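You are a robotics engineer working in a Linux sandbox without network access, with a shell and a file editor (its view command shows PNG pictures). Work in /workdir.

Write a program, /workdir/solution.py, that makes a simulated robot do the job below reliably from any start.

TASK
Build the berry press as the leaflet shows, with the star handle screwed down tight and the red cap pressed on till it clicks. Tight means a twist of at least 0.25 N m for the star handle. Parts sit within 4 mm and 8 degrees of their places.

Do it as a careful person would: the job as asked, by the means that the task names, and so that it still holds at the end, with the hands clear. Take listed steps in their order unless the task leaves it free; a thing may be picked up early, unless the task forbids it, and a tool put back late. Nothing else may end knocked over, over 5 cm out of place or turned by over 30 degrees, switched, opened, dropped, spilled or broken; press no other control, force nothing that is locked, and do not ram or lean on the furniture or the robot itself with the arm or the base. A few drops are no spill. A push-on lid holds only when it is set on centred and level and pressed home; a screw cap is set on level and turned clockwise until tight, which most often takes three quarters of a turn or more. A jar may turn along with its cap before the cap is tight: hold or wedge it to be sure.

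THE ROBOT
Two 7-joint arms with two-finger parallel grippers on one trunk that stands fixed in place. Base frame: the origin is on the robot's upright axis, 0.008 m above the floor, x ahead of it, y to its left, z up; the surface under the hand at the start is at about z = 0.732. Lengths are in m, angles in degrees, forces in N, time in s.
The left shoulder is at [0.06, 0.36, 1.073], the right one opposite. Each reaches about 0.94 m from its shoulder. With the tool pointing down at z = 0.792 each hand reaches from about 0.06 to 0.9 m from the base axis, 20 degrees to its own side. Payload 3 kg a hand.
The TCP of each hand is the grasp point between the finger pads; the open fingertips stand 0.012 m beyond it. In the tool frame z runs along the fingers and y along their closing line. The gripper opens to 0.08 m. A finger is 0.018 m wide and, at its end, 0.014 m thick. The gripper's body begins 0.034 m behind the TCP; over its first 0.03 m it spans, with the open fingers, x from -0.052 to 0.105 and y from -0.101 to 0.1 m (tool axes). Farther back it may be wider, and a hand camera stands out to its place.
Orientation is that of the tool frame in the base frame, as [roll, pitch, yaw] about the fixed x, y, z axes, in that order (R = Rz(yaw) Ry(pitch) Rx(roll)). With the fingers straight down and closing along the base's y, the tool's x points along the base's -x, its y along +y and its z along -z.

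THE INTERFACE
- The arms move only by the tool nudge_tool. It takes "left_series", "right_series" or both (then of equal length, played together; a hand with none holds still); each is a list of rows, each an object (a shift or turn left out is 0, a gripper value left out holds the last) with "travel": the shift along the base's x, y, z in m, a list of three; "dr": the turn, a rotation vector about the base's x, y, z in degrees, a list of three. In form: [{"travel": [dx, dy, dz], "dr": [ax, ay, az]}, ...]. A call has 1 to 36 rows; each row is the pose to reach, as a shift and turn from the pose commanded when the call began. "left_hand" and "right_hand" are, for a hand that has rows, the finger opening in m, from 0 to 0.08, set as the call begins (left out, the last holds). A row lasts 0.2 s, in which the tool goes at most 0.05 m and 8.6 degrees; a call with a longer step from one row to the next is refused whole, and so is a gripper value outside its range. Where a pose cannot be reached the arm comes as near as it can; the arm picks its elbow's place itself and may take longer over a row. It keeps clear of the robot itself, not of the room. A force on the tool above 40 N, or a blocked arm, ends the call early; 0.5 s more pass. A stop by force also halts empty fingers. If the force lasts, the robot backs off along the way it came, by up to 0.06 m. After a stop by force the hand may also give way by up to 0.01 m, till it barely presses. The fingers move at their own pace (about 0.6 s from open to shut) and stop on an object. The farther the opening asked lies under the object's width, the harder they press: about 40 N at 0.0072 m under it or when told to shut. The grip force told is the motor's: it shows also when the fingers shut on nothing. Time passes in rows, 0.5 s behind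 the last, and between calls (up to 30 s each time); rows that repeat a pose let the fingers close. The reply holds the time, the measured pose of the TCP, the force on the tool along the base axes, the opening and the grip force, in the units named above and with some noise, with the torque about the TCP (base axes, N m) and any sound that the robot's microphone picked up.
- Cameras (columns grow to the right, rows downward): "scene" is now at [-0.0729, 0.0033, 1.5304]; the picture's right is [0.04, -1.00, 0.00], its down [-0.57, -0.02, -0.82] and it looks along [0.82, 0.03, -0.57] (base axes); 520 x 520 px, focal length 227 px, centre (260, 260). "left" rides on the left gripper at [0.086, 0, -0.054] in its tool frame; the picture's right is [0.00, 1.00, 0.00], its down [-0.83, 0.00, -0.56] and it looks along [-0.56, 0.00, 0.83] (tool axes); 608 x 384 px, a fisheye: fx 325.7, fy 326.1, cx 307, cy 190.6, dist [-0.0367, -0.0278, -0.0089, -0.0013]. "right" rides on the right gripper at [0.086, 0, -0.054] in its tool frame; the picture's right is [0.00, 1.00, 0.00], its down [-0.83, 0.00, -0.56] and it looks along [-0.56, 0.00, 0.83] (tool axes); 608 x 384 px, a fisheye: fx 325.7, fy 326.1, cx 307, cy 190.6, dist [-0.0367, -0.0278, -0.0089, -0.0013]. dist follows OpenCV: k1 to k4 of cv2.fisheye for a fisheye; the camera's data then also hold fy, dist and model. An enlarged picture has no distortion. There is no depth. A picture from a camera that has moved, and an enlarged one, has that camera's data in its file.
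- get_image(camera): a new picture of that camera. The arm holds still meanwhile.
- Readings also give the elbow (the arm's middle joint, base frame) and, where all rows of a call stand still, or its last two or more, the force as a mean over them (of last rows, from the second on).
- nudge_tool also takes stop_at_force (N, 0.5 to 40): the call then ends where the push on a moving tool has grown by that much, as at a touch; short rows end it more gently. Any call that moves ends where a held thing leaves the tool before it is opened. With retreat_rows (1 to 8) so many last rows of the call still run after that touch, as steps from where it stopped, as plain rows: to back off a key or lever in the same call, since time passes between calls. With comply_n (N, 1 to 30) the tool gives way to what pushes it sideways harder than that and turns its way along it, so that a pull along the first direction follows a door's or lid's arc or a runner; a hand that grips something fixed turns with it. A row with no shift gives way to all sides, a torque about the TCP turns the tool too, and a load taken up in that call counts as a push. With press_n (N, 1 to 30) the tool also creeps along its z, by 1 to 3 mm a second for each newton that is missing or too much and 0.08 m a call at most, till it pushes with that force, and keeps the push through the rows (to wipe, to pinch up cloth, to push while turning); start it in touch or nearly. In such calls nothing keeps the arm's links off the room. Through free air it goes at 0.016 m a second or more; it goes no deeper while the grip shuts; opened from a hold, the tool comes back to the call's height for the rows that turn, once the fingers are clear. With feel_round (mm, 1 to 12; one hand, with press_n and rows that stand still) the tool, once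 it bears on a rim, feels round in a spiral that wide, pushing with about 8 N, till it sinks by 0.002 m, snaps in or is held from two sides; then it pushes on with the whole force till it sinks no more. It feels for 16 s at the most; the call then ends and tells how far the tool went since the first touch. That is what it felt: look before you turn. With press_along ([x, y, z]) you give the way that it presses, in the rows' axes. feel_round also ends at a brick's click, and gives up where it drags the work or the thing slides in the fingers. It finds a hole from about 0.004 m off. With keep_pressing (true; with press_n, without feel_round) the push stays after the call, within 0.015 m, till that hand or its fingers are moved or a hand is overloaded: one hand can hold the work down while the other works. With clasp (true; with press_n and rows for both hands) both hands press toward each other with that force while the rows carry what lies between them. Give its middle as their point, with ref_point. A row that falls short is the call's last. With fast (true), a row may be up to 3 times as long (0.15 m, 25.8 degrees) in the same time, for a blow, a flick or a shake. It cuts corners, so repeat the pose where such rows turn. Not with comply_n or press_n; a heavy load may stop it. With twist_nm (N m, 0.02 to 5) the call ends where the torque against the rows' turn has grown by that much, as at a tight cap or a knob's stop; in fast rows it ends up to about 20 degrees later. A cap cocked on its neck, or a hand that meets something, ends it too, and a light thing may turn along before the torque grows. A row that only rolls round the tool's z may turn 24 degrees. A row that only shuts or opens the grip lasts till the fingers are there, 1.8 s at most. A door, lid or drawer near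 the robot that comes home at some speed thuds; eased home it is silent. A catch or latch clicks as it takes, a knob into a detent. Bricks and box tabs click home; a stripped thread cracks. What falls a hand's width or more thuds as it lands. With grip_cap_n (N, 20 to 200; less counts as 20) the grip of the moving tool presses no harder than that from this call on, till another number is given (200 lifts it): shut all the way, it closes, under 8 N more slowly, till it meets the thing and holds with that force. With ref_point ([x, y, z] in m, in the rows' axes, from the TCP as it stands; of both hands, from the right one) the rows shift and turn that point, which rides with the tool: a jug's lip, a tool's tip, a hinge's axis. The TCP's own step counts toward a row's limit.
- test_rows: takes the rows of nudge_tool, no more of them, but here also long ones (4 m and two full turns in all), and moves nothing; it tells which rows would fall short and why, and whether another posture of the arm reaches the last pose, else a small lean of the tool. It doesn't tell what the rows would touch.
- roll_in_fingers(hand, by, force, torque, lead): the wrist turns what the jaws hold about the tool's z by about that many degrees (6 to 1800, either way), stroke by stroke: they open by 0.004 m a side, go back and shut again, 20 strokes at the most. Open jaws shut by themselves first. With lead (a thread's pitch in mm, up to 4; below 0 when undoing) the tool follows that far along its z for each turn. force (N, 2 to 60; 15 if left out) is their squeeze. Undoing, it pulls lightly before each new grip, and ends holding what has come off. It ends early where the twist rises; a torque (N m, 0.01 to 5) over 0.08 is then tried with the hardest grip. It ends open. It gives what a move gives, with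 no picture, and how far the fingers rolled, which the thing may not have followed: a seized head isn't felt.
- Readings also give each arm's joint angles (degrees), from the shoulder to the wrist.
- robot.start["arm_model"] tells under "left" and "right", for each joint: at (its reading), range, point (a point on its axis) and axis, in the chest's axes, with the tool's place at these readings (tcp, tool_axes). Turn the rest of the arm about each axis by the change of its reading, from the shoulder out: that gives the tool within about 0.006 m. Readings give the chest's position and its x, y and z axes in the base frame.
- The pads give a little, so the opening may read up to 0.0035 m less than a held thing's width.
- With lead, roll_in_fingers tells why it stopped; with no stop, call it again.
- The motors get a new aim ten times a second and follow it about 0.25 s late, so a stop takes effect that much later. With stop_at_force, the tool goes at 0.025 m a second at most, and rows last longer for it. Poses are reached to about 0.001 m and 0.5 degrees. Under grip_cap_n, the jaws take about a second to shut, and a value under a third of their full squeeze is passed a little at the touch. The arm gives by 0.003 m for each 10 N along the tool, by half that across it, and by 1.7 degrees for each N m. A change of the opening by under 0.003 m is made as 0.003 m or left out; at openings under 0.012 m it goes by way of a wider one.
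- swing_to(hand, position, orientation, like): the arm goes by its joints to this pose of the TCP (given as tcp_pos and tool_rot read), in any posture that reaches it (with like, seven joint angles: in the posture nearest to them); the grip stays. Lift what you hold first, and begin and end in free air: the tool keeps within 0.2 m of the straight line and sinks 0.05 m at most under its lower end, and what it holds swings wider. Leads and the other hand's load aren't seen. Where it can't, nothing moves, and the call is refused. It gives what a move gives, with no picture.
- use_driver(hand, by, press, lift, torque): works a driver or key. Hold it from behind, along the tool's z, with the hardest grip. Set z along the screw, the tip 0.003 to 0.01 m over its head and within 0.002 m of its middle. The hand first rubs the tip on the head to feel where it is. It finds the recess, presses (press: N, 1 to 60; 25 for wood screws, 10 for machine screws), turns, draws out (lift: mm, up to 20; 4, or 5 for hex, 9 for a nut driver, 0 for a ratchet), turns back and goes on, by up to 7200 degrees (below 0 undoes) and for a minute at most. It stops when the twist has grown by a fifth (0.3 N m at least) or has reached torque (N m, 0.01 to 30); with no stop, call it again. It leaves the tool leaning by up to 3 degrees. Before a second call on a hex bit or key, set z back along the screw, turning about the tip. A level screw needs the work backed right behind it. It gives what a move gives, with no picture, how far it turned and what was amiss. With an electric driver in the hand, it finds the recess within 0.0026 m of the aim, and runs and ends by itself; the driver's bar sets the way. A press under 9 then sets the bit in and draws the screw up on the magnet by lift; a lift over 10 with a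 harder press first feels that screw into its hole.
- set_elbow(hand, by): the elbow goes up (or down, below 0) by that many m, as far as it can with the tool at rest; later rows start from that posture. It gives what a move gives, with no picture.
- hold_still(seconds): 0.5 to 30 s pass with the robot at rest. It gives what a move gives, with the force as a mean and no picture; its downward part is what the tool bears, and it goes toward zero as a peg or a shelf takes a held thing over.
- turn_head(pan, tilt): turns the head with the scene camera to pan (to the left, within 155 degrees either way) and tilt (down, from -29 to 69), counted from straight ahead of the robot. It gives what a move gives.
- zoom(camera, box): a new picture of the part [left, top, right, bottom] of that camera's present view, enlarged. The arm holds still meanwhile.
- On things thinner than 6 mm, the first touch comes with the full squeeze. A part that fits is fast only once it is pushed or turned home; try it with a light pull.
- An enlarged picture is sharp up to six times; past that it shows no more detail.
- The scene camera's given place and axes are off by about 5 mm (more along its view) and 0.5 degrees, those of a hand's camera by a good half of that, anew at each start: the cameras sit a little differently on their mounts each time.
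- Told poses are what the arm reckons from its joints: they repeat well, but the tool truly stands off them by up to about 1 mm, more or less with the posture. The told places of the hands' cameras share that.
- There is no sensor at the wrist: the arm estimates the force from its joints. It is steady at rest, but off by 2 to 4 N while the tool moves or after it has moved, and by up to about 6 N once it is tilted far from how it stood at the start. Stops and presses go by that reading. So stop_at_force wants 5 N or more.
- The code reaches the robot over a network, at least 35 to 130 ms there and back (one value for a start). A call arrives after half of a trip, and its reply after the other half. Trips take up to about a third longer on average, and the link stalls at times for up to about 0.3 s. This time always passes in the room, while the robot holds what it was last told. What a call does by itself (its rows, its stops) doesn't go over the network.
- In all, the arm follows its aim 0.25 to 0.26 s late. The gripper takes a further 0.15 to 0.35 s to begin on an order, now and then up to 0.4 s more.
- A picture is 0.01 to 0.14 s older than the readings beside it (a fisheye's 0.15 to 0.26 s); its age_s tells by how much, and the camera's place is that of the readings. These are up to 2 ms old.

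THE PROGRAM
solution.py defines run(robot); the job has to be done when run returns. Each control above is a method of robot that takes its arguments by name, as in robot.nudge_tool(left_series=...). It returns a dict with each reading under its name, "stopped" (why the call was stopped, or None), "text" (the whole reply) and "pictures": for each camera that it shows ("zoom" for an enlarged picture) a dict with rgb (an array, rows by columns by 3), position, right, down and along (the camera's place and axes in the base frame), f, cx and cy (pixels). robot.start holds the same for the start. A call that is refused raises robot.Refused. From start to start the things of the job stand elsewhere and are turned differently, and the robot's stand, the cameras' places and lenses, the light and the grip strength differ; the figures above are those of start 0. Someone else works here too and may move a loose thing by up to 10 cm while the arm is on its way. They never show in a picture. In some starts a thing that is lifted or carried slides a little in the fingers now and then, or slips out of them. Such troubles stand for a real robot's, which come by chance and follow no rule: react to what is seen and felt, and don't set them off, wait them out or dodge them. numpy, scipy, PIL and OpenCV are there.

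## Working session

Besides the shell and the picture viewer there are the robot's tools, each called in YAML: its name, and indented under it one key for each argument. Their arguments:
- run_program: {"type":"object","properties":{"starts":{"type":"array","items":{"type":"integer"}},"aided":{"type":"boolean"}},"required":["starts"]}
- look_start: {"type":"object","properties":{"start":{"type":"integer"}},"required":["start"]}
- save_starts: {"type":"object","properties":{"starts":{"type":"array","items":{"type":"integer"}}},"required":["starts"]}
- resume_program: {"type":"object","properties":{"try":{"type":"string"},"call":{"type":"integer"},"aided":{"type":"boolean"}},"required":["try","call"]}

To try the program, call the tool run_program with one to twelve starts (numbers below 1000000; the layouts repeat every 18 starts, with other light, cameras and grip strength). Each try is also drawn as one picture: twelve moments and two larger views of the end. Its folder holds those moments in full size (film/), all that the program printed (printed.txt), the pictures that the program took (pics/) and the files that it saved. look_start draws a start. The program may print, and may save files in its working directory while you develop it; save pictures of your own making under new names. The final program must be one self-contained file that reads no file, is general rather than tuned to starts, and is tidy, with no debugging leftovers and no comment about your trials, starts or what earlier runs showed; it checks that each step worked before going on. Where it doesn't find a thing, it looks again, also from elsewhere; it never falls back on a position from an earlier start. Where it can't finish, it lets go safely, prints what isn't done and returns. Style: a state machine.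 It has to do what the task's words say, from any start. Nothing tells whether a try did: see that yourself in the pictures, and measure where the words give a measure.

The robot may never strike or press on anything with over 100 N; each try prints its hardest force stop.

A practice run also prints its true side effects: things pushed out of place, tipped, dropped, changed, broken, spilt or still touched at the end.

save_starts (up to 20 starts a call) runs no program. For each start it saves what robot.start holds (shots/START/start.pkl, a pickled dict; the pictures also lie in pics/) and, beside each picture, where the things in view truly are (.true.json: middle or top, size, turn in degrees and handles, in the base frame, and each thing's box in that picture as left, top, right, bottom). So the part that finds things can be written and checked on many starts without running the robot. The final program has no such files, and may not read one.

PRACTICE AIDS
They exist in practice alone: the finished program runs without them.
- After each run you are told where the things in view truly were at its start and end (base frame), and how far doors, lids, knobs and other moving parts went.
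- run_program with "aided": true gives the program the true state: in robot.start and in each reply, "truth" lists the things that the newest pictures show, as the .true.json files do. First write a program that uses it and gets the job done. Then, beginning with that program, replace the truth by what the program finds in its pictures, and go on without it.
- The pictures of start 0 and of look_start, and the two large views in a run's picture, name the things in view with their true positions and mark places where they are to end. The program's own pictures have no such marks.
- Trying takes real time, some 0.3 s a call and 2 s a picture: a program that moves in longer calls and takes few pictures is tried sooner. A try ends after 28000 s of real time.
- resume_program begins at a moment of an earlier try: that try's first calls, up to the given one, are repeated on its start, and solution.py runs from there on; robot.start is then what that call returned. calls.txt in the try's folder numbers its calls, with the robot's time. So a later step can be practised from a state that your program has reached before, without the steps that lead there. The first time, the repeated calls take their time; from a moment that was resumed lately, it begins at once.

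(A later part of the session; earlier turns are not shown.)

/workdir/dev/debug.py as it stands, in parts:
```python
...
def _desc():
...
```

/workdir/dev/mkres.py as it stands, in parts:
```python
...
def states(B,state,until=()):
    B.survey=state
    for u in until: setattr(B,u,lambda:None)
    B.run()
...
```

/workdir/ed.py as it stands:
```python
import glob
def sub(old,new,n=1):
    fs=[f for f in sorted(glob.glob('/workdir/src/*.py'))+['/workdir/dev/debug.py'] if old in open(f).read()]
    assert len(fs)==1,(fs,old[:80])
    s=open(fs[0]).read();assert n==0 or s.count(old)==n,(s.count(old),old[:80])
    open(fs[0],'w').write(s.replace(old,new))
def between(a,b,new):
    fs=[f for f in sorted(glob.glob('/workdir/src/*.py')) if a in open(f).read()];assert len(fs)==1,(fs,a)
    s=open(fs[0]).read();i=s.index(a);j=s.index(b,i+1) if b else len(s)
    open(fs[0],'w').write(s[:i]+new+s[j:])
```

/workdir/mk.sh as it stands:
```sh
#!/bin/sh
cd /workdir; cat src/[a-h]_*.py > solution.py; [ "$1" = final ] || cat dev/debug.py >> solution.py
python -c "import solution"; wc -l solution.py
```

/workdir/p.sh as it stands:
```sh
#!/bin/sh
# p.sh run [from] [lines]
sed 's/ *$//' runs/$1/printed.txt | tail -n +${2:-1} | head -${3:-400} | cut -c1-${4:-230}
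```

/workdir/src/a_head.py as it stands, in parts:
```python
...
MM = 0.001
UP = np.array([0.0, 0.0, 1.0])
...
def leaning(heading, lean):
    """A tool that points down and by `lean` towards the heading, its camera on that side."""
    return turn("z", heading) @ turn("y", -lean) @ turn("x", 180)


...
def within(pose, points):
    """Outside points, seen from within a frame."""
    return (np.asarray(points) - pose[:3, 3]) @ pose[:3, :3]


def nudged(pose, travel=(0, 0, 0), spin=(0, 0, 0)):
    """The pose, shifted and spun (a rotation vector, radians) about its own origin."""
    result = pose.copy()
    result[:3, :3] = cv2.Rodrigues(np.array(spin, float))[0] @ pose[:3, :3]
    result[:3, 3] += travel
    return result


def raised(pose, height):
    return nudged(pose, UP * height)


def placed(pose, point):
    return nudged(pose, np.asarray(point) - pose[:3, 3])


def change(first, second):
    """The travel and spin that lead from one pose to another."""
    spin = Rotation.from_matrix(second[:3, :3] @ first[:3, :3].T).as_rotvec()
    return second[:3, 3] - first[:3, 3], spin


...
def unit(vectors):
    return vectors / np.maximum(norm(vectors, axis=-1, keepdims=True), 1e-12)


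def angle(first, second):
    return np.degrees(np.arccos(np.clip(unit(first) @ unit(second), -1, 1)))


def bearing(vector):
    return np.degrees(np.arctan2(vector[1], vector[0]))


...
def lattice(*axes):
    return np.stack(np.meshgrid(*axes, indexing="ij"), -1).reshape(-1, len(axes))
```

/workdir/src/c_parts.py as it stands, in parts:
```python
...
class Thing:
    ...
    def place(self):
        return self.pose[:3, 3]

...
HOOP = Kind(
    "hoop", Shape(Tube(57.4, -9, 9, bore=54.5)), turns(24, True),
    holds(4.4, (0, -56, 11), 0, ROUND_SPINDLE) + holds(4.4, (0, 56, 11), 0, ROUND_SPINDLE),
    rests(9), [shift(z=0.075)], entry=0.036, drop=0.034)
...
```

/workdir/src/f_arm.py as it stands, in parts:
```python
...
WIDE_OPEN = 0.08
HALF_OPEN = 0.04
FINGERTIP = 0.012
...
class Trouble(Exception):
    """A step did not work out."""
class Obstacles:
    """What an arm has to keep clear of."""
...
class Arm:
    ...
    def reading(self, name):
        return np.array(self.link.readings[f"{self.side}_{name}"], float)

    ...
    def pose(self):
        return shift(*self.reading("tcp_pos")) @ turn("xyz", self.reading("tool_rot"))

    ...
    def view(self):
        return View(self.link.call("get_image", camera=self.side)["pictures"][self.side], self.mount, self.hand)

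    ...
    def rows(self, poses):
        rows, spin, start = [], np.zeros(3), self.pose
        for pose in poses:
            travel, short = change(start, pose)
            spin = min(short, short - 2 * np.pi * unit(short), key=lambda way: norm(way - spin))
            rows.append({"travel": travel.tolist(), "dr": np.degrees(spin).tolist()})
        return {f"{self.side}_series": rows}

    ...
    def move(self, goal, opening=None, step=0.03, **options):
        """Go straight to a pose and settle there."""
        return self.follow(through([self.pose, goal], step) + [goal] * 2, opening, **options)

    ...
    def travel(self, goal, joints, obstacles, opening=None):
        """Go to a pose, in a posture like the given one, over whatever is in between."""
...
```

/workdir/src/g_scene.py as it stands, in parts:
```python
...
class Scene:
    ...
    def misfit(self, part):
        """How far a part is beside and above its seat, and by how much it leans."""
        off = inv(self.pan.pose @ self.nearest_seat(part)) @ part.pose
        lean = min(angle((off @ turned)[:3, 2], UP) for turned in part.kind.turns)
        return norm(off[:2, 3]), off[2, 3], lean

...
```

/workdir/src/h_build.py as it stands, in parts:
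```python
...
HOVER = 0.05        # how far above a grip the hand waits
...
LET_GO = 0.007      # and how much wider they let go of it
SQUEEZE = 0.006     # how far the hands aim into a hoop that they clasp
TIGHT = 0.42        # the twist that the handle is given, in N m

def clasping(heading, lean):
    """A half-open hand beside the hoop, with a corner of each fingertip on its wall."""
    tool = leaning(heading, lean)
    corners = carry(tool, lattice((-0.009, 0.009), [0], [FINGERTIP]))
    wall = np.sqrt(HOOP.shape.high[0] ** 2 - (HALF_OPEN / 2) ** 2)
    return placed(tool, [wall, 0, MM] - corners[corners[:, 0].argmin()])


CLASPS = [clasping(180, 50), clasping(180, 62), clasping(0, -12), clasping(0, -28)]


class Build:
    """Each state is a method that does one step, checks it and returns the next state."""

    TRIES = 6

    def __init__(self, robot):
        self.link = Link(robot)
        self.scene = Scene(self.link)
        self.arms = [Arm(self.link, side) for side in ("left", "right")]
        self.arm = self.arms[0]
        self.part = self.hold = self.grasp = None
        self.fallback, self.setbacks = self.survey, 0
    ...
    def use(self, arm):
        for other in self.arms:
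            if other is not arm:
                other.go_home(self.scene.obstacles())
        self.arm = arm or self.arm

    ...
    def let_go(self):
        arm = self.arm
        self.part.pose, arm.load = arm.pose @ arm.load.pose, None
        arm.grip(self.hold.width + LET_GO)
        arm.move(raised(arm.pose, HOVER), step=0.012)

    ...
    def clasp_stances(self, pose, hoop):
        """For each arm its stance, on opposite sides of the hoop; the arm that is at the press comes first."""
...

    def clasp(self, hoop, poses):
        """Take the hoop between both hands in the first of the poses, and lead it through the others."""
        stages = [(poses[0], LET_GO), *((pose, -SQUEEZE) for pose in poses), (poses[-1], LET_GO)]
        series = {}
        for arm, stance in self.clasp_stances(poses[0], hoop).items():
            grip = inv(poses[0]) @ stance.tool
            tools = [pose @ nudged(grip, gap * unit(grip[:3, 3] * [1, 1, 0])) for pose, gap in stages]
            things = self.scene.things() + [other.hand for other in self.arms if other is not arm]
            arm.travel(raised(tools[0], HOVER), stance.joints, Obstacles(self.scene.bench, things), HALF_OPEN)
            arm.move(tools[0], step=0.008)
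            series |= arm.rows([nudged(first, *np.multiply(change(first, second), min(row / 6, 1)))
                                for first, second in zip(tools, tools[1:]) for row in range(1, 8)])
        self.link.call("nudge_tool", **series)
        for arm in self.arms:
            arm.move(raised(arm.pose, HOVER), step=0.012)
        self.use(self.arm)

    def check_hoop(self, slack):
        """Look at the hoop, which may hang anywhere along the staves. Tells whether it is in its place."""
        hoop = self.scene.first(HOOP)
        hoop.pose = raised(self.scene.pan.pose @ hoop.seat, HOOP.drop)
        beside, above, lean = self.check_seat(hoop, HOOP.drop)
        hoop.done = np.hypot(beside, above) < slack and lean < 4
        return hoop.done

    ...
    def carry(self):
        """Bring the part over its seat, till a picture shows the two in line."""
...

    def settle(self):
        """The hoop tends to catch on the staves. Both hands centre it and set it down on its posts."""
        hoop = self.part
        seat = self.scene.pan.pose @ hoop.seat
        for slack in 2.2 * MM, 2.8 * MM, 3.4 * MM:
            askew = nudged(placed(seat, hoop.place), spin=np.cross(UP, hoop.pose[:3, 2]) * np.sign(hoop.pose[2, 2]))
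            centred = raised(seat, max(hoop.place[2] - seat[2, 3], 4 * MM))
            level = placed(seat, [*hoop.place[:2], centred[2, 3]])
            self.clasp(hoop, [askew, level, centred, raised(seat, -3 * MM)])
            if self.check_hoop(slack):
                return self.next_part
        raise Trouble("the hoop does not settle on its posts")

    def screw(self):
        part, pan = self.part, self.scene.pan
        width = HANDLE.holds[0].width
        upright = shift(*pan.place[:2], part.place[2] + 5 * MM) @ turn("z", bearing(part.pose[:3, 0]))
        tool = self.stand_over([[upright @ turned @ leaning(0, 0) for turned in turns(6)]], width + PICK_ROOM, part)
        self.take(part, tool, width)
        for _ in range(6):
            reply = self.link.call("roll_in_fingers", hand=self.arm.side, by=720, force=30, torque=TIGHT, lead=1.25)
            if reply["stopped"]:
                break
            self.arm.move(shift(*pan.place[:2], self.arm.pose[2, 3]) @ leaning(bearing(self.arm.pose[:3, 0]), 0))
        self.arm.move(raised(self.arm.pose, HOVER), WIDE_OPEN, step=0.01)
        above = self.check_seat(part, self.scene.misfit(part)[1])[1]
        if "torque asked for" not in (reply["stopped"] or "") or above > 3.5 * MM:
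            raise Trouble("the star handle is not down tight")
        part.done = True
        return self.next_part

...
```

View /workdir/a.png

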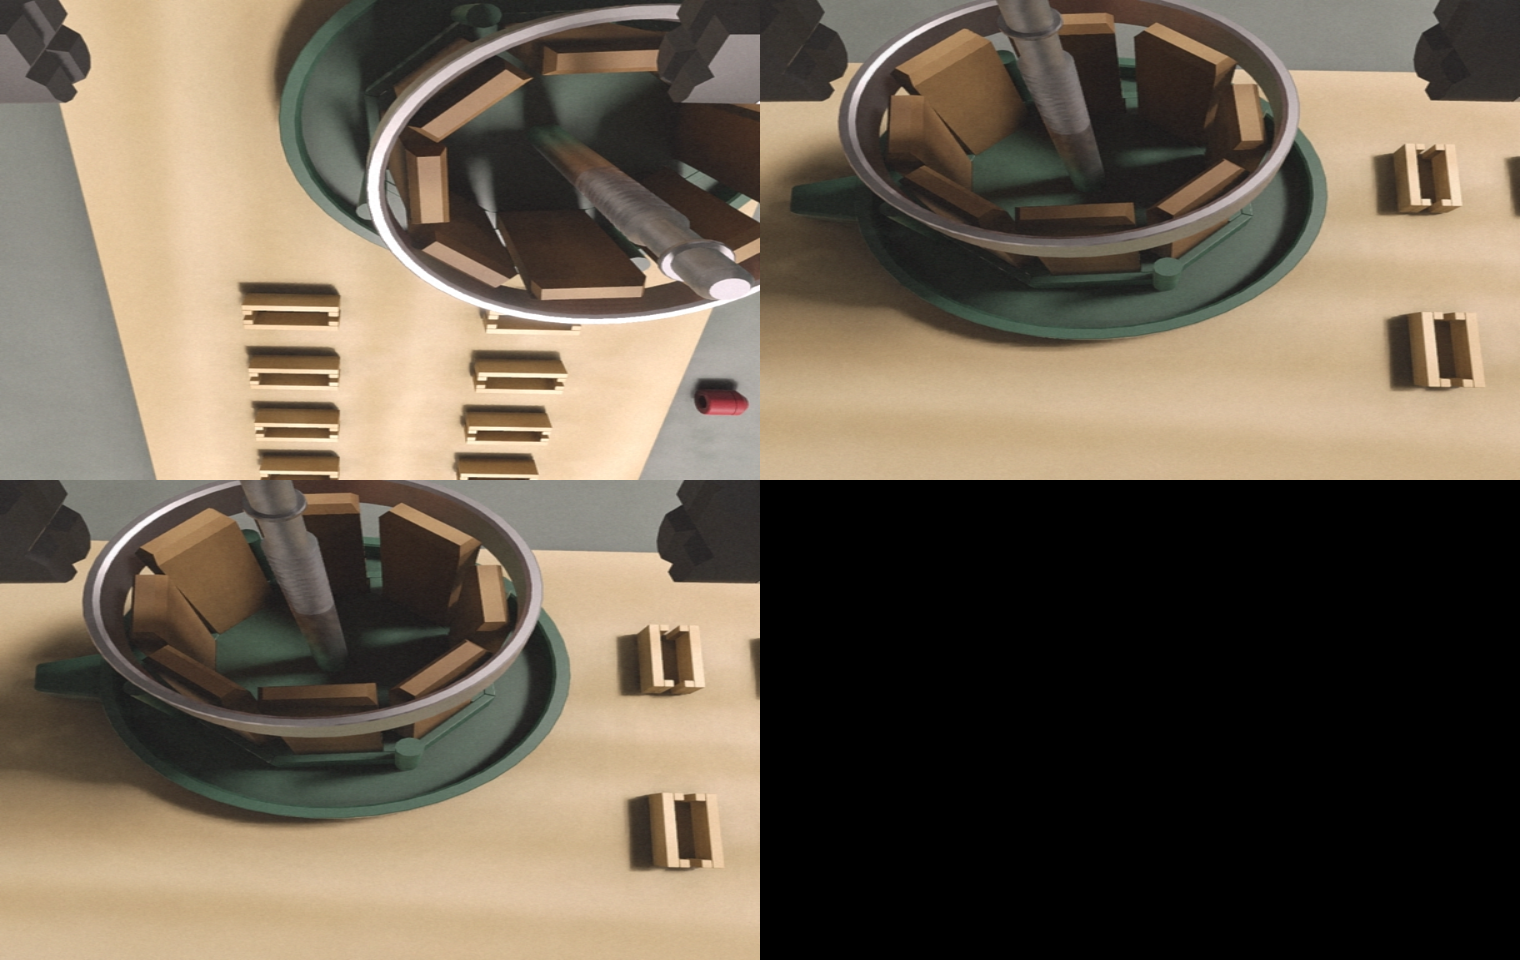

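```bash
cd /workdir && python - <<'E'
from ed import *
sub('HALF_OPEN = 0.04','HALF_OPEN = 0.056')
between('''def clasping(''','''class Build''','''def clasping(heading, lean):
    """A half-open hand beside the hoop, with a corner of each fingertip on the middle of its wall."""
    tool = leaning(heading, lean)
    corners = carry(tool, lattice((-0.009, 0.009), [0], [FINGERTIP]))
    wall = np.sqrt(HOOP.shape.high[0] ** 2 - (HALF_OPEN / 2) ** 2)
    return placed(tool, [wall, 0, 0] - corners[corners[:, 0].argmin()])


def squeezing(clasp, depth):
    """A clasp that aims into the hoop's wall."""
    return nudged(clasp, -depth * unit(clasp[:3, 3] * [1, 1, 0]))


def pushing(clasp):
    """A clasp moved up, so that the fingertips' slanted ends bear on the hoop's rim."""
    return nudged(clasp, HOOP.shape.high[2] * UP + 0.006 * clasp[:3, 0] * np.sign(clasp[2, 0]))


CLASPS = [clasping(0, -26), clasping(0, -38), clasping(180, 50)]


''')
between('''    def clasp(self''','''    def check_hoop''','''    def work_both_hands(self, hoop, start, path):
        """Clasp the hoop, which is at `start`, from two sides, and lead each hand along the path of its clasp."""
        series = {}
        for arm, stance in self.clasp_stances(start, hoop).items():
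            tools = path(inv(start) @ stance.tool)
            things = self.scene.things() + [other.hand for other in self.arms if other is not arm]
            arm.travel(raised(tools[0], HOVER), stance.joints, Obstacles(self.scene.bench, things), HALF_OPEN)
            arm.move(tools[0], step=0.008)
            count = 35 // (len(tools) - 1)
            series |= arm.rows([nudged(first, *np.multiply(change(first, second), min(row / (count - 1), 1)))
                                for first, second in zip(tools, tools[1:]) for row in range(1, count + 1)])
        self.link.call("nudge_tool", **series)
        for arm in self.arms:
            arm.move(raised(arm.pose, HOVER), step=0.012)
        self.use(self.arm)

''')
between('''    def settle(self):
        """The hoop''','''    def screw(self)''','''    def settle(self):
        """The hoop tends to catch on the staves. Both hands push it down, and centre it on its posts."""
        def push_down(clasp):
            poses = raised(askew, 0.012), askew, raised(seat, -3 * MM)
            return [pose @ pushing(clasp) for pose in poses] + [raised(seat, 0.01) @ squeezing(pushing(clasp), -LET_GO)]

        def centre(clasp):
            centred = raised(seat, 3 * MM)
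            poses = askew, placed(seat, [*hoop.place[:2], centred[2, 3]]), centred, raised(seat, -MM)
            return [askew @ squeezing(clasp, -LET_GO), *(pose @ squeezing(clasp, SQUEEZE) for pose in poses),
                    seat @ squeezing(clasp, -LET_GO)]

        hoop = self.part
        for slack in MM * np.array([2.2, 2.4, 2.8, 3.4]):
            seat = self.scene.pan.pose @ hoop.seat
            askew = nudged(placed(seat, hoop.place), spin=np.cross(UP, hoop.pose[:3, 2]) * np.sign(hoop.pose[2, 2]))
            self.work_both_hands(hoop, askew, push_down if self.scene.misfit(hoop)[1] > 1.8 * MM else centre)
            if self.check_hoop(slack):
                return self.next_part
        raise Trouble("the hoop does not settle on its posts")

''')
sub('SQUEEZE = 0.006','SQUEEZE = 0.004')
E
cat > dev/x1.py <<'E'
def go(B):
    call=B.link.call
    def c2(c,**a):
        if c=='nudge_tool' and 'left_series' in a and 'right_series' in a:
            P={x:x.pose for x in B.arms};k=7 if len(a['left_series'])==35 else 11
            print([(round(bearing(within(B.scene.pan.pose,x.pose[:3,3]))),round(angle(x.pose[:3,2],-UP))) for x in B.arms])
            T={x:[P[x]]+[nudged(P[x],r['travel'],np.radians(r['dr'])) for r in a[x.side+'_series']] for x in B.arms}
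            for i in range(0,len(a['left_series']),k):
                r=call(c,**{x.side+'_series':[dict(travel=change(T[x][i],t)[0].tolist(),dr=np.degrees(change(T[x][i],t)[1]).tolist()) for t in T[x][i+1:i+k+1]] for x in B.arms})
                B.arm.view();print('  stage',i//k,_desc(),*[x.reading('contact_force') for x in B.arms])
            return r
        return call(c,**a)
    B.link.call=c2;B.TRIES=1;B.give_up=None
    B.let_go();B.arm.view();print(_desc())
    states(B,B.inspect,['approach'])
E
python dev/mkres.py 028_start118 275 dev/x1.py
```

```text
(no output)
```

resume_program:
  try: "runs/028_start118"
  call: 275
  aided: true

```text
start 118: the program ran to its end; ended at 532 s after 54 calls; force stops 0; side effects: none; picture: runs/034_start118/film.png
truly, at the start (base frame, m): berry press pan middle [0.733, 0.03, 0.828], turned 3.0 degrees; oak stave middle [0.821, 0.165, 0.788], turned -92.0 degrees; oak stave middle [0.823, 0.217, 0.788], turned -92.0 degrees; oak stave middle [0.825, 0.269, 0.788], turned -92.0 degrees; oak stave middle [0.827, 0.321, 0.788], turned -92.0 degrees; oak stave middle [0.721, 0.168, 0.788], turned -92.0 degrees; oak stave middle [0.723, 0.22, 0.788], turned -92.0 degrees; oak stave middle [0.725, 0.272, 0.788], turned -92.0 degrees; oak stave middle [0.727, 0.324, 0.788], turned -92.0 degrees; basket hoop middle [0.815, -0.16, 0.752], turned -92.0 degrees; pressing plate middle [0.799, -0.337, 0.764], turned 52.0 degrees; spacer block middle [0.66, -0.163, 0.765], turned -15.0 degrees; thrust washer middle [0.641, -0.302, 0.748], turned -4.0 degrees; star handle middle [0.629, -0.377, 0.746], turned -157.0 degrees; spindle cap middle [0.623, 0.253, 0.743], turned 87.0 degrees; press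 parts board middle [0.766, 0.022, 0.745], turned -92.0 degrees
truly, at the end (base frame, m): berry press pan middle [0.733, 0.03, 0.828], turned 3.0 degrees; oak stave middle [0.735, -0.004, 0.8], turned -86.0 degrees; oak stave middle [0.766, 0.012, 0.8], turned -42.0 degrees; oak stave middle [0.686, 0.039, 0.8], turned -177.0 degrees; oak stave middle [0.776, 0.045, 0.8], turned -177.0 degrees; oak stave middle [0.698, 0.073, 0.8], turned 138.0 degrees; oak stave middle [0.729, 0.088, 0.8], turned -87.0 degrees; oak stave middle [0.701, 0.007, 0.8], turned -131.0 degrees; oak stave middle [0.763, 0.076, 0.8], turned -132.0 degrees; basket hoop middle [0.731, 0.043, 0.819], turned -89.0 degrees; pressing plate middle [0.799, -0.337, 0.764], turned 52.0 degrees; spacer block middle [0.66, -0.163, 0.765], turned -15.0 degrees; thrust washer middle [0.641, -0.302, 0.748], turned -4.0 degrees; star handle middle [0.629, -0.377, 0.746], turned -157.0 degrees; spindle cap middle [0.623, 0.253, 0.743], turned 87.0 degrees; press parts board middle [0.766, 0.022, 0.745], turned -92.0 degrees
```

```bash
cd /workdir && ./p.sh 034_start118 1 50 | grep -v ' fit '
```

```text
hoop d5@142 z104 t3 | -2 -0 0 0 0 0 -3 -3
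451.7 # 278 INSPECT hoop r [ 48  42 -13  88 -48  54 -68] w 0.0112 cpu 0
      misfit [ 4.9 28.2  3.9] hoop d5@142 z104 t3 | -2 -0 0 0 0 0 -3 -3
456.6 # 284 SETTLE hoop r [ 45  57  -5  60 -42  57 -85] w 0.0801 cpu 2
    465.8 # 288 set_elbow [] [0.7267, -0.0122, 0.8784] [-1.2, 0.3, 0.1] 0.0559
[(91, 28), (-98, 24)]
  stage 0 hoop d5@142 z103 t3 | -2 -0 0 0 0 0 -3 -3 [2.4 2.2 1.5] [-1.8  0.3  2.5]
  stage 1 hoop d3@111 z78 t4 | -3 -0 0 0 0 -2 -5 -2 [4.  4.1 6.1] [-0.2 -3.   7.9]
  stage 2 hoop d4@125 z79 t4 | -3 -0 0 0 0 -1 -5 -2 [ 3.4  0.1 -1.3] [ 0.7 -2.6 -0.2]
      misfit [2.9 4.  4.4] hoop d4@125 z79 t4 | -3 -0 0 0 0 -1 -5 -2
[(75, 28), (-112, 25)]
  stage 0 hoop d4@125 z79 t4 | -3 -0 0 0 0 -1 -5 -2 [1.  1.3 0.7] [-0.3 -1.4  3.2]
  stage 1 hoop d2@140 z76 t1 | -3 -0 0 0 0 0 0 -0 [4.2 2.7 4.9] [-1.2 -3.4  7.5]
  stage 2 hoop d2@140 z76 t2 | -3 -0 0 0 0 0 1 -0 [ 3.2  0.6 -0.9] [ 1.2 -0.2  0.7]
      misfit [1.8 1.1 1.6] hoop d2@140 z76 t2 | -3 -0 0 0 0 0 1 -0
```

```bash
cd /workdir && export OMP_NUM_THREADS=1 OPENBLAS_NUM_THREADS=1 && python - <<'E'
from ed import *
sub('poses = raised(askew, 0.012), askew, raised(seat, -3 * MM)','poses = raised(askew, 0.012), askew, raised(seat, -5.5 * MM)')
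E
./mk.sh; ls runs | tail -3; cd dev; (python dry.py 47 29 22 4 & python dry.py 12 9 15 17; wait) | sed 's/|.*\(clasp.*\)/| \1/'
```

```text
1678 solution.py
032_start118
033_start118
034_start118Traceback (most recent call last):
  File "/workdir/dev/dry.py", line 24, in <module>
    while B.next_part()==B.approach:
          ~~~~~~~~~~~^^
  File "/workdir/src/h_build.py", line 317, in next_part
    return {HOOP: self.settle, HANDLE: self.screw, CAP: self.press}[part.kind]
           ~~~~~~~~~~~~~~~~~~~~~~~~~~~~~~~~~~~~~~~~~~~~~~~~~~~~~~~~^^^^^^^^^^^
KeyError: Kind(name='stave', shape=<__main__.Shape object at 0x7f3e62899a90>, turns=[array([[1., 0., 0., 0.],
       [0., 1., 0., 0.],
       [0., 0., 1., 0.],
       [0., 0., 0., 1.]]), array([[-1., -0.,  0.,  0.],
       [ 0., -1.,  0.,  0.],
       [ 0.,  0.,  1.,  0.],
       [ 0.,  0.,  0.,  1.]]), array([[ 1.,  0.,  0.,  0.],
       [ 0., -1., -0.,  0.],
       [ 0.,  0., -1.,  0.],
       [ 0.,  0.,  0.,  1.]]), array([[-1., -0.,  0.,  0.],
       [-0.,  1., -0.,  0.],
       [ 0., -0., -1.,  0.],
       [ 0.,  0.,  0.,  1.]])], holds=[Hold(tool=array([[ 0.  ,  1.  ,  0.  ,  0.  ],
       [ 0.79, -0.  ,  0.62, -0.01],
       [ 0.62,  0.  , -0.79,  0.04],
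       [ 0.  ,  0.  ,  0.  ,  1.  ]]), width=0.009000000000000001, cost=0), Hold(tool=array([[ 0.  ,  1.  ,  0.  ,  0.  ],
       [ 0.69, -0.  ,  0.72, -0.  ],
       [ 0.72,  0.  , -0.69,  0.04],
       [ 0.  ,  0.  ,  0.  ,  1.  ]]), width=0.009000000000000001, cost=0.3), Hold(tool=array([[ 0.  ,  1.  ,  0.  ,  0.  ],
       [ 0.59, -0.  ,  0.81, -0.  ],
       [ 0.81,  0.  , -0.59,  0.04],
       [ 0.  ,  0.  ,  0.  ,  1.  ]]), width=0.009000000000000001, cost=1), Hold(tool=array([[ 0.  ,  1.  , -0.  ,  0.  ],
       [ 0.69, -0.  , -0.72, -0.  ],
       [-0.72,  0.  , -0.69,  0.04],
       [ 0.  ,  0.  ,  0.  ,  1.  ]]), width=0.009000000000000001, cost=2), Hold(tool=array([[ 0.  ,  1.  ,  0.  ,  0.  ],
       [ 0.86, -0.  ,  0.52, -0.01],
       [ 0.52,  0.  , -0.86,  0.04],
       [ 0.  ,  0.  ,  0.  ,  1.  ]]), width=0.009000000000000001, cost=0.4), Hold(tool=array([[-0.82,  0.  ,  0.57, -0.01],
       [ 0.  ,  1.  ,  0.  ,  0.  ],
       [-0.57,  0.  , -0.82,  0.04],
       [ 0.  ,  0.  ,  0.  ,  1.  ]]), width=0.029, cost=3), Hold(tool=array([[-0.64,  0.  ,  0.77, -0.01],
       [ 0.  ,  1.  ,  0.  ,  0.  ],
       [-0.77,  0.  , -0.64,  0.04],
       [ 0.  ,  0.  ,  0.  ,  1.  ]]), width=0.029, cost=3), Hold(tool=array([[-0.42,  0.  ,  0.91, -0.01],
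       [ 0.  ,  1.  ,  0.  ,  0.  ],
       [-0.91,  0.  , -0.42,  0.04],
       [ 0.  ,  0.  ,  0.  ,  1.  ]]), width=0.029, cost=3), Hold(tool=array([[ 0.34, -0.  ,  0.94, -0.01],
       [ 0.  , -1.  , -0.  ,  0.  ],
       [ 0.94,  0.  , -0.34,  0.04],
       [ 0.  ,  0.  ,  0.  ,  1.  ]]), width=0.029, cost=3.5)], rests=[array([[ 0.,  0.,  1.,  0.],
       [ 0.,  1.,  0.,  0.],
       [-1.,  0.,  0.,  0.],
       [ 0.,  0.,  0.,  1.]]), array([[ 0.  , -0.16,  0.99,  0.  ],
       [ 0.  ,  0.99,  0.16,  0.  ],
       [-1.  ,  0.  ,  0.  ,  0.  ],
       [ 0.  ,  0.  ,  0.  ,  1.  ]]), array([[ 0.  , -0.31,  0.95,  0.  ],
       [ 0.  ,  0.95,  0.31,  0.  ],
       [-1.  ,  0.  ,  0.  ,  0.  ],
       [ 0.  ,  0.  ,  0.  ,  1.  ]]), array([[ 0.  , -0.45,  0.89,  0.  ],
       [ 0.  ,  0.89,  0.45,  0.  ],
       [-1.  , -0.  ,  0.  ,  0.  ],
       [ 0.  ,  0.  ,  0.  ,  1.  ]]), array([[ 0.  , -0.59,  0.81,  0.  ],
       [ 0.  ,  0.81,  0.59,  0.  ],
       [-1.  ,  0.  ,  0.  ,  0.  ],
       [ 0.  ,  0.  ,  0.  ,  1.  ]]), array([[ 0.  , -0.71,  0.71,  0.  ],
       [ 0.  ,  0.71,  0.71,  0.  ],
       [-1.  ,  0.  ,  0.  ,  0.  ],
       [ 0.  ,  0.  ,  0.  ,  1.  ]]), array([[ 0.  , -0.81,  0.59,  0.  ],
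       [ 0.  ,  0.59,  0.81,  0.  ],
       [-1.  , -0.  ,  0.  ,  0.  ],
       [ 0.  ,  0.  ,  0.  ,  1.  ]]), array([[ 0.  , -0.89,  0.45,  0.  ],
       [ 0.  ,  0.45,  0.89,  0.  ],
       [-1.  ,  0.  ,  0.  ,  0.  ],
       [ 0.  ,  0.  ,  0.  ,  1.  ]]), array([[ 0.  , -0.95,  0.31,  0.  ],
       [ 0.  ,  0.31,  0.95,  0.  ],
       [-1.  , -0.  ,  0.  ,  0.  ],
       [ 0.  ,  0.  ,  0.  ,  1.  ]]), array([[-0.  , -0.99,  0.16,  0.  ],
       [ 0.  ,  0.16,  0.99,  0.  ],
       [-1.  ,  0.  ,  0.  ,  0.  ],
       [ 0.  ,  0.  ,  0.  ,  1.  ]]), array([[ 0., -1.,  0.,  0.],
       [ 0.,  0.,  1.,  0.],
       [-1.,  0.,  0.,  0.],
       [ 0.,  0.,  0.,  1.]]), array([[ 0.  , -0.99, -0.16,  0.  ],
       [ 0.  , -0.16,  0.99,  0.  ],
       [-1.  , -0.  ,  0.  ,  0.  ],
       [ 0.  ,  0.  ,  0.  ,  1.  ]]), array([[-0.  , -0.95, -0.31,  0.  ],
       [ 0.  , -0.31,  0.95,  0.  ],
       [-1.  ,  0.  ,  0.  ,  0.  ],
       [ 0.  ,  0.  ,  0.  ,  1.  ]]), array([[-0.  , -0.89, -0.45,  0.  ],
       [ 0.  , -0.45,  0.89,  0.  ],
       [-1.  ,  0.  ,  0.  ,  0.  ],
       [ 0.  ,  0.  ,  0.  ,  1.  ]]), array([[ 0.  , -0.81, -0.59,  0.  ],
       [ 0.  , -0.59,  0.81,  0.  ],
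       [-1.  , -0.  ,  0.  ,  0.  ],
       [ 0.  ,  0.  ,  0.  ,  1.  ]]), array([[-0.  , -0.71, -0.71,  0.  ],
       [ 0.  , -0.71,  0.71,  0.  ],
       [-1.  ,  0.  ,  0.  ,  0.  ],
       [ 0.  ,  0.  ,  0.  ,  1.  ]]), array([[-0.  , -0.59, -0.81,  0.  ],
       [ 0.  , -0.81,  0.59,  0.  ],
       [-1.  ,  0.  ,  0.  ,  0.  ],
       [ 0.  ,  0.  ,  0.  ,  1.  ]]), array([[-0.  , -0.45, -0.89,  0.  ],
       [ 0.  , -0.89,  0.45,  0.  ],
       [-1.  ,  0.  ,  0.  ,  0.  ],
       [ 0.  ,  0.  ,  0.  ,  1.  ]]), array([[-0.  , -0.31, -0.95,  0.  ],
       [ 0.  , -0.95,  0.31,  0.  ],
       [-1.  ,  0.  ,  0.  ,  0.  ],
       [ 0.  ,  0.  ,  0.  ,  1.  ]]), array([[-0.  , -0.16, -0.99,  0.  ],
       [ 0.  , -0.99,  0.16,  0.  ],
       [-1.  ,  0.  ,  0.  ,  0.  ],
       [ 0.  ,  0.  ,  0.  ,  1.  ]]), array([[ 1.  ,  0.  ,  0.  ,  0.  ],
       [ 0.  ,  0.  , -1.  ,  0.  ],
       [ 0.  ,  1.  ,  0.  ,  0.01],
       [ 0.  ,  0.  ,  0.  ,  1.  ]]), array([[ 0.98, -0.  ,  0.21,  0.  ],
       [ 0.21,  0.  , -0.98,  0.  ],
       [ 0.  ,  1.  ,  0.  ,  0.01],
       [ 0.  ,  0.  ,  0.  ,  1.  ]]), array([[ 0.91, -0.  ,  0.41,  0.  ],
       [ 0.41,  0.  , -0.91,  0.  ],
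       [ 0.  ,  1.  ,  0.  ,  0.01],
       [ 0.  ,  0.  ,  0.  ,  1.  ]]), array([[ 0.81, -0.  ,  0.59,  0.  ],
       [ 0.59,  0.  , -0.81,  0.  ],
       [ 0.  ,  1.  ,  0.  ,  0.01],
       [ 0.  ,  0.  ,  0.  ,  1.  ]]), array([[ 0.67, -0.  ,  0.74,  0.  ],
       [ 0.74,  0.  , -0.67,  0.  ],
       [-0.  ,  1.  ,  0.  ,  0.01],
       [ 0.  ,  0.  ,  0.  ,  1.  ]]), array([[ 0.5 , -0.  ,  0.87,  0.  ],
       [ 0.87,  0.  , -0.5 ,  0.  ],
       [ 0.  ,  1.  ,  0.  ,  0.01],
       [ 0.  ,  0.  ,  0.  ,  1.  ]]), array([[ 0.31, -0.  ,  0.95,  0.  ],
       [ 0.95,  0.  , -0.31,  0.  ],
       [-0.  ,  1.  ,  0.  ,  0.01],
       [ 0.  ,  0.  ,  0.  ,  1.  ]]), array([[ 0.1 , -0.  ,  0.99,  0.  ],
       [ 0.99, -0.  , -0.1 ,  0.  ],
       [ 0.  ,  1.  ,  0.  ,  0.01],
       [ 0.  ,  0.  ,  0.  ,  1.  ]]), array([[-0.1 , -0.  ,  0.99,  0.  ],
       [ 0.99,  0.  ,  0.1 ,  0.  ],
       [-0.  ,  1.  ,  0.  ,  0.01],
       [ 0.  ,  0.  ,  0.  ,  1.  ]]), array([[-0.31, -0.  ,  0.95,  0.  ],
       [ 0.95, -0.  ,  0.31,  0.  ],
       [ 0.  ,  1.  ,  0.  ,  0.01],
       [ 0.  ,  0.  ,  0.  ,  1.  ]]), array([[-0.5 , -0.  ,  0.87,  0.  ],
       [ 0.87, -0.  ,  0.5 ,  0.  ],
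       [ 0.  ,  1.  ,  0.  ,  0.01],
       [ 0.  ,  0.  ,  0.  ,  1.  ]]), array([[-0.67, -0.  ,  0.74,  0.  ],
       [ 0.74, -0.  ,  0.67,  0.  ],
       [ 0.  ,  1.  ,  0.  ,  0.01],
       [ 0.  ,  0.  ,  0.  ,  1.  ]]), array([[-0.81, -0.  ,  0.59,  0.  ],
       [ 0.59, -0.  ,  0.81,  0.  ],
       [ 0.  ,  1.  ,  0.  ,  0.01],
       [ 0.  ,  0.  ,  0.  ,  1.  ]]), array([[-0.91, -0.  ,  0.41,  0.  ],
       [ 0.41, -0.  ,  0.91,  0.  ],
       [ 0.  ,  1.  ,  0.  ,  0.01],
       [ 0.  ,  0.  ,  0.  ,  1.  ]]), array([[-0.98, -0.  ,  0.21,  0.  ],
       [ 0.21, -0.  ,  0.98,  0.  ],
       [ 0.  ,  1.  ,  0.  ,  0.01],
       [ 0.  ,  0.  ,  0.  ,  1.  ]])], seats=[array([[1.  , 0.  , 0.  , 0.05],
       [0.  , 1.  , 0.  , 0.  ],
       [0.  , 0.  , 1.  , 0.06],
       [0.  , 0.  , 0.  , 1.  ]]), array([[ 0.71, -0.71,  0.  ,  0.03],
       [ 0.71,  0.71,  0.  ,  0.03],
       [ 0.  ,  0.  ,  1.  ,  0.06],
       [ 0.  ,  0.  ,  0.  ,  1.  ]]), array([[ 0.  , -1.  ,  0.  ,  0.  ],
       [ 1.  ,  0.  ,  0.  ,  0.05],
       [ 0.  ,  0.  ,  1.  ,  0.06],
       [ 0.  ,  0.  ,  0.  ,  1.  ]]), array([[-0.71, -0.71,  0.  , -0.03],
       [ 0.71, -0.71,  0.  ,  0.03],
       [ 0.  ,  0.  ,  1.  ,  0.06],
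       [ 0.  ,  0.  ,  0.  ,  1.  ]]), array([[-1.  , -0.  ,  0.  , -0.05],
       [ 0.  , -1.  ,  0.  ,  0.  ],
       [ 0.  ,  0.  ,  1.  ,  0.06],
       [ 0.  ,  0.  ,  0.  ,  1.  ]]), array([[-0.71,  0.71,  0.  , -0.03],
       [-0.71, -0.71,  0.  , -0.03],
       [ 0.  ,  0.  ,  1.  ,  0.06],
       [ 0.  ,  0.  ,  0.  ,  1.  ]]), array([[-0.  ,  1.  ,  0.  , -0.  ],
       [-1.  , -0.  ,  0.  , -0.05],
       [ 0.  ,  0.  ,  1.  ,  0.06],
       [ 0.  ,  0.  ,  0.  ,  1.  ]]), array([[ 0.71,  0.71,  0.  ,  0.03],
       [-0.71,  0.71,  0.  , -0.03],
       [ 0.  ,  0.  ,  1.  ,  0.06],
       [ 0.  ,  0.  ,  0.  ,  1.  ]])], entry=0.018, drop=0.012, proud=0.0, clarity=0.6)
Traceback (most recent call last):
  File "/workdir/dev/dry.py", line 24, in <module>
    while B.next_part()==B.approach:
          ~~~~~~~~~~~^^
  File "/workdir/src/h_build.py", line 317, in next_part
    return {HOOP: self.settle, HANDLE: self.screw, CAP: self.press}[part.kind]
           ~~~~~~~~~~~~~~~~~~~~~~~~~~~~~~~~~~~~~~~~~~~~~~~~~~~~~~~~^^^^^^^^^^^
KeyError: Kind(name='stave', shape=<__main__.Shape object at 0x7f5bc9299a90>, turns=[array([[1., 0., 0., 0.],
       [0., 1., 0., 0.],
       [0., 0., 1., 0.],
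       [0., 0., 0., 1.]]), array([[-1., -0.,  0.,  0.],
       [ 0., -1.,  0.,  0.],
       [ 0.,  0.,  1.,  0.],
       [ 0.,  0.,  0.,  1.]]), array([[ 1.,  0.,  0.,  0.],
       [ 0., -1., -0.,  0.],
       [ 0.,  0., -1.,  0.],
       [ 0.,  0.,  0.,  1.]]), array([[-1., -0.,  0.,  0.],
       [-0.,  1., -0.,  0.],
       [ 0., -0., -1.,  0.],
       [ 0.,  0.,  0.,  1.]])], holds=[Hold(tool=array([[ 0.  ,  1.  ,  0.  ,  0.  ],
       [ 0.79, -0.  ,  0.62, -0.01],
       [ 0.62,  0.  , -0.79,  0.04],
       [ 0.  ,  0.  ,  0.  ,  1.  ]]), width=0.009000000000000001, cost=0), Hold(tool=array([[ 0.  ,  1.  ,  0.  ,  0.  ],
       [ 0.69, -0.  ,  0.72, -0.  ],
       [ 0.72,  0.  , -0.69,  0.04],
       [ 0.  ,  0.  ,  0.  ,  1.  ]]), width=0.009000000000000001, cost=0.3), Hold(tool=array([[ 0.  ,  1.  ,  0.  ,  0.  ],
       [ 0.59, -0.  ,  0.81, -0.  ],
       [ 0.81,  0.  , -0.59,  0.04],
       [ 0.  ,  0.  ,  0.  ,  1.  ]]), width=0.009000000000000001, cost=1), Hold(tool=array([[ 0.  ,  1.  , -0.  ,  0.  ],
       [ 0.69, -0.  , -0.72, -0.  ],
       [-0.72,  0.  , -0.69,  0.04],
       [ 0.  ,  0.  ,  0.  ,  1.  ]]), width=0.009000000000000001, cost=2), Hold(tool=array([[ 0.  ,  1.  ,  0.  ,  0.  ],
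       [ 0.86, -0.  ,  0.52, -0.01],
       [ 0.52,  0.  , -0.86,  0.04],
       [ 0.  ,  0.  ,  0.  ,  1.  ]]), width=0.009000000000000001, cost=0.4), Hold(tool=array([[-0.82,  0.  ,  0.57, -0.01],
       [ 0.  ,  1.  ,  0.  ,  0.  ],
       [-0.57,  0.  , -0.82,  0.04],
       [ 0.  ,  0.  ,  0.  ,  1.  ]]), width=0.029, cost=3), Hold(tool=array([[-0.64,  0.  ,  0.77, -0.01],
       [ 0.  ,  1.  ,  0.  ,  0.  ],
       [-0.77,  0.  , -0.64,  0.04],
       [ 0.  ,  0.  ,  0.  ,  1.  ]]), width=0.029, cost=3), Hold(tool=array([[-0.42,  0.  ,  0.91, -0.01],
       [ 0.  ,  1.  ,  0.  ,  0.  ],
       [-0.91,  0.  , -0.42,  0.04],
       [ 0.  ,  0.  ,  0.  ,  1.  ]]), width=0.029, cost=3), Hold(tool=array([[ 0.34, -0.  ,  0.94, -0.01],
       [ 0.  , -1.  , -0.  ,  0.  ],
       [ 0.94,  0.  , -0.34,  0.04],
       [ 0.  ,  0.  ,  0.  ,  1.  ]]), width=0.029, cost=3.5)], rests=[array([[ 0.,  0.,  1.,  0.],
       [ 0.,  1.,  0.,  0.],
       [-1.,  0.,  0.,  0.],
       [ 0.,  0.,  0.,  1.]]), array([[ 0.  , -0.16,  0.99,  0.  ],
       [ 0.  ,  0.99,  0.16,  0.  ],
       [-1.  ,  0.  ,  0.  ,  0.  ],
       [ 0.  ,  0.  ,  0.  ,  1.  ]]), array([[ 0.  , -0.31,  0.95,  0.  ],
       [ 0.  ,  0.95,  0.31,  0.  ],
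       [-1.  ,  0.  ,  0.  ,  0.  ],
       [ 0.  ,  0.  ,  0.  ,  1.  ]]), array([[ 0.  , -0.45,  0.89,  0.  ],
       [ 0.  ,  0.89,  0.45,  0.  ],
       [-1.  , -0.  ,  0.  ,  0.  ],
       [ 0.  ,  0.  ,  0.  ,  1.  ]]), array([[ 0.  , -0.59,  0.81,  0.  ],
       [ 0.  ,  0.81,  0.59,  0.  ],
       [-1.  ,  0.  ,  0.  ,  0.  ],
       [ 0.  ,  0.  ,  0.  ,  1.  ]]), array([[ 0.  , -0.71,  0.71,  0.  ],
       [ 0.  ,  0.71,  0.71,  0.  ],
       [-1.  ,  0.  ,  0.  ,  0.  ],
       [ 0.  ,  0.  ,  0.  ,  1.  ]]), array([[ 0.  , -0.81,  0.59,  0.  ],
       [ 0.  ,  0.59,  0.81,  0.  ],
       [-1.  , -0.  ,  0.  ,  0.  ],
       [ 0.  ,  0.  ,  0.  ,  1.  ]]), array([[ 0.  , -0.89,  0.45,  0.  ],
       [ 0.  ,  0.45,  0.89,  0.  ],
       [-1.  ,  0.  ,  0.  ,  0.  ],
       [ 0.  ,  0.  ,  0.  ,  1.  ]]), array([[ 0.  , -0.95,  0.31,  0.  ],
       [ 0.  ,  0.31,  0.95,  0.  ],
       [-1.  , -0.  ,  0.  ,  0.  ],
       [ 0.  ,  0.  ,  0.  ,  1.  ]]), array([[-0.  , -0.99,  0.16,  0.  ],
       [ 0.  ,  0.16,  0.99,  0.  ],
       [-1.  ,  0.  ,  0.  ,  0.  ],
       [ 0.  ,  0.  ,  0.  ,  1.  ]]), array([[ 0., -1.,  0.,  0.],
       [ 0.,  0.,  1.,  0.],
       [-1.,  0.,  0.,  0.],
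       [ 0.,  0.,  0.,  1.]]), array([[ 0.  , -0.99, -0.16,  0.  ],
       [ 0.  , -0.16,  0.99,  0.  ],
       [-1.  , -0.  ,  0.  ,  0.  ],
       [ 0.  ,  0.  ,  0.  ,  1.  ]]), array([[-0.  , -0.95, -0.31,  0.  ],
       [ 0.  , -0.31,  0.95,  0.  ],
       [-1.  ,  0.  ,  0.  ,  0.  ],
       [ 0.  ,  0.  ,  0.  ,  1.  ]]), array([[-0.  , -0.89, -0.45,  0.  ],
       [ 0.  , -0.45,  0.89,  0.  ],
       [-1.  ,  0.  ,  0.  ,  0.  ],
       [ 0.  ,  0.  ,  0.  ,  1.  ]]), array([[ 0.  , -0.81, -0.59,  0.  ],
       [ 0.  , -0.59,  0.81,  0.  ],
       [-1.  , -0.  ,  0.  ,  0.  ],
       [ 0.  ,  0.  ,  0.  ,  1.  ]]), array([[-0.  , -0.71, -0.71,  0.  ],
       [ 0.  , -0.71,  0.71,  0.  ],
       [-1.  ,  0.  ,  0.  ,  0.  ],
       [ 0.  ,  0.  ,  0.  ,  1.  ]]), array([[-0.  , -0.59, -0.81,  0.  ],
       [ 0.  , -0.81,  0.59,  0.  ],
       [-1.  ,  0.  ,  0.  ,  0.  ],
       [ 0.  ,  0.  ,  0.  ,  1.  ]]), array([[-0.  , -0.45, -0.89,  0.  ],
       [ 0.  , -0.89,  0.45,  0.  ],
       [-1.  ,  0.  ,  0.  ,  0.  ],
       [ 0.  ,  0.  ,  0.  ,  1.  ]]), array([[-0.  , -0.31, -0.95,  0.  ],
       [ 0.  , -0.95,  0.31,  0.  ],
       [-1.  ,  0.  ,  0.  ,  0.  ],
       [ 0.  ,  0.  ,  0.  ,  1.  ]]), array([[-0.  , -0.16, -0.99,  0.  ],
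       [ 0.  , -0.99,  0.16,  0.  ],
       [-1.  ,  0.  ,  0.  ,  0.  ],
       [ 0.  ,  0.  ,  0.  ,  1.  ]]), array([[ 1.  ,  0.  ,  0.  ,  0.  ],
       [ 0.  ,  0.  , -1.  ,  0.  ],
       [ 0.  ,  1.  ,  0.  ,  0.01],
       [ 0.  ,  0.  ,  0.  ,  1.  ]]), array([[ 0.98, -0.  ,  0.21,  0.  ],
       [ 0.21,  0.  , -0.98,  0.  ],
       [ 0.  ,  1.  ,  0.  ,  0.01],
       [ 0.  ,  0.  ,  0.  ,  1.  ]]), array([[ 0.91, -0.  ,  0.41,  0.  ],
       [ 0.41,  0.  , -0.91,  0.  ],
       [ 0.  ,  1.  ,  0.  ,  0.01],
       [ 0.  ,  0.  ,  0.  ,  1.  ]]), array([[ 0.81, -0.  ,  0.59,  0.  ],
       [ 0.59,  0.  , -0.81,  0.  ],
       [ 0.  ,  1.  ,  0.  ,  0.01],
       [ 0.  ,  0.  ,  0.  ,  1.  ]]), array([[ 0.67, -0.  ,  0.74,  0.  ],
       [ 0.74,  0.  , -0.67,  0.  ],
       [-0.  ,  1.  ,  0.  ,  0.01],
       [ 0.  ,  0.  ,  0.  ,  1.  ]]), array([[ 0.5 , -0.  ,  0.87,  0.  ],
       [ 0.87,  0.  , -0.5 ,  0.  ],
       [ 0.  ,  1.  ,  0.  ,  0.01],
       [ 0.  ,  0.  ,  0.  ,  1.  ]]), array([[ 0.31, -0.  ,  0.95,  0.  ],
       [ 0.95,  0.  , -0.31,  0.  ],
       [-0.  ,  1.  ,  0.  ,  0.01],
       [ 0.  ,  0.  ,  0.  ,  1.  ]]), array([[ 0.1 , -0.  ,  0.99,  0.  ],
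       [ 0.99, -0.  , -0.1 ,  0.  ],
       [ 0.  ,  1.  ,  0.  ,  0.01],
       [ 0.  ,  0.  ,  0.  ,  1.  ]]), array([[-0.1 , -0.  ,  0.99,  0.  ],
       [ 0.99,  0.  ,  0.1 ,  0.  ],
       [-0.  ,  1.  ,  0.  ,  0.01],
       [ 0.  ,  0.  ,  0.  ,  1.  ]]), array([[-0.31, -0.  ,  0.95,  0.  ],
       [ 0.95, -0.  ,  0.31,  0.  ],
       [ 0.  ,  1.  ,  0.  ,  0.01],
       [ 0.  ,  0.  ,  0.  ,  1.  ]]), array([[-0.5 , -0.  ,  0.87,  0.  ],
       [ 0.87, -0.  ,  0.5 ,  0.  ],
       [ 0.  ,  1.  ,  0.  ,  0.01],
       [ 0.  ,  0.  ,  0.  ,  1.  ]]), array([[-0.67, -0.  ,  0.74,  0.  ],
       [ 0.74, -0.  ,  0.67,  0.  ],
       [ 0.  ,  1.  ,  0.  ,  0.01],
       [ 0.  ,  0.  ,  0.  ,  1.  ]]), array([[-0.81, -0.  ,  0.59,  0.  ],
       [ 0.59, -0.  ,  0.81,  0.  ],
       [ 0.  ,  1.  ,  0.  ,  0.01],
       [ 0.  ,  0.  ,  0.  ,  1.  ]]), array([[-0.91, -0.  ,  0.41,  0.  ],
       [ 0.41, -0.  ,  0.91,  0.  ],
       [ 0.  ,  1.  ,  0.  ,  0.01],
       [ 0.  ,  0.  ,  0.  ,  1.  ]]), array([[-0.98, -0.  ,  0.21,  0.  ],
       [ 0.21, -0.  ,  0.98,  0.  ],
       [ 0.  ,  1.  ,  0.  ,  0.01],
       [ 0.  ,  0.  ,  0.  ,  1.  ]])], seats=[array([[1.  , 0.  , 0.  , 0.05],
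       [0.  , 1.  , 0.  , 0.  ],
       [0.  , 0.  , 1.  , 0.06],
       [0.  , 0.  , 0.  , 1.  ]]), array([[ 0.71, -0.71,  0.  ,  0.03],
       [ 0.71,  0.71,  0.  ,  0.03],
       [ 0.  ,  0.  ,  1.  ,  0.06],
       [ 0.  ,  0.  ,  0.  ,  1.  ]]), array([[ 0.  , -1.  ,  0.  ,  0.  ],
       [ 1.  ,  0.  ,  0.  ,  0.05],
       [ 0.  ,  0.  ,  1.  ,  0.06],
       [ 0.  ,  0.  ,  0.  ,  1.  ]]), array([[-0.71, -0.71,  0.  , -0.03],
       [ 0.71, -0.71,  0.  ,  0.03],
       [ 0.  ,  0.  ,  1.  ,  0.06],
       [ 0.  ,  0.  ,  0.  ,  1.  ]]), array([[-1.  , -0.  ,  0.  , -0.05],
       [ 0.  , -1.  ,  0.  ,  0.  ],
       [ 0.  ,  0.  ,  1.  ,  0.06],
       [ 0.  ,  0.  ,  0.  ,  1.  ]]), array([[-0.71,  0.71,  0.  , -0.03],
       [-0.71, -0.71,  0.  , -0.03],
       [ 0.  ,  0.  ,  1.  ,  0.06],
       [ 0.  ,  0.  ,  0.  ,  1.  ]]), array([[-0.  ,  1.  ,  0.  , -0.  ],
       [-1.  , -0.  ,  0.  , -0.05],
       [ 0.  ,  0.  ,  1.  ,  0.06],
       [ 0.  ,  0.  ,  0.  ,  1.  ]]), array([[ 0.71,  0.71,  0.  ,  0.03],
       [-0.71,  0.71,  0.  , -0.03],
       [ 0.  ,  0.  ,  1.  ,  0.06],
       [ 0.  ,  0.  ,  0.  ,  1.  ]])], entry=0.018, drop=0.012, proud=0.0, clarity=0.6)
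```

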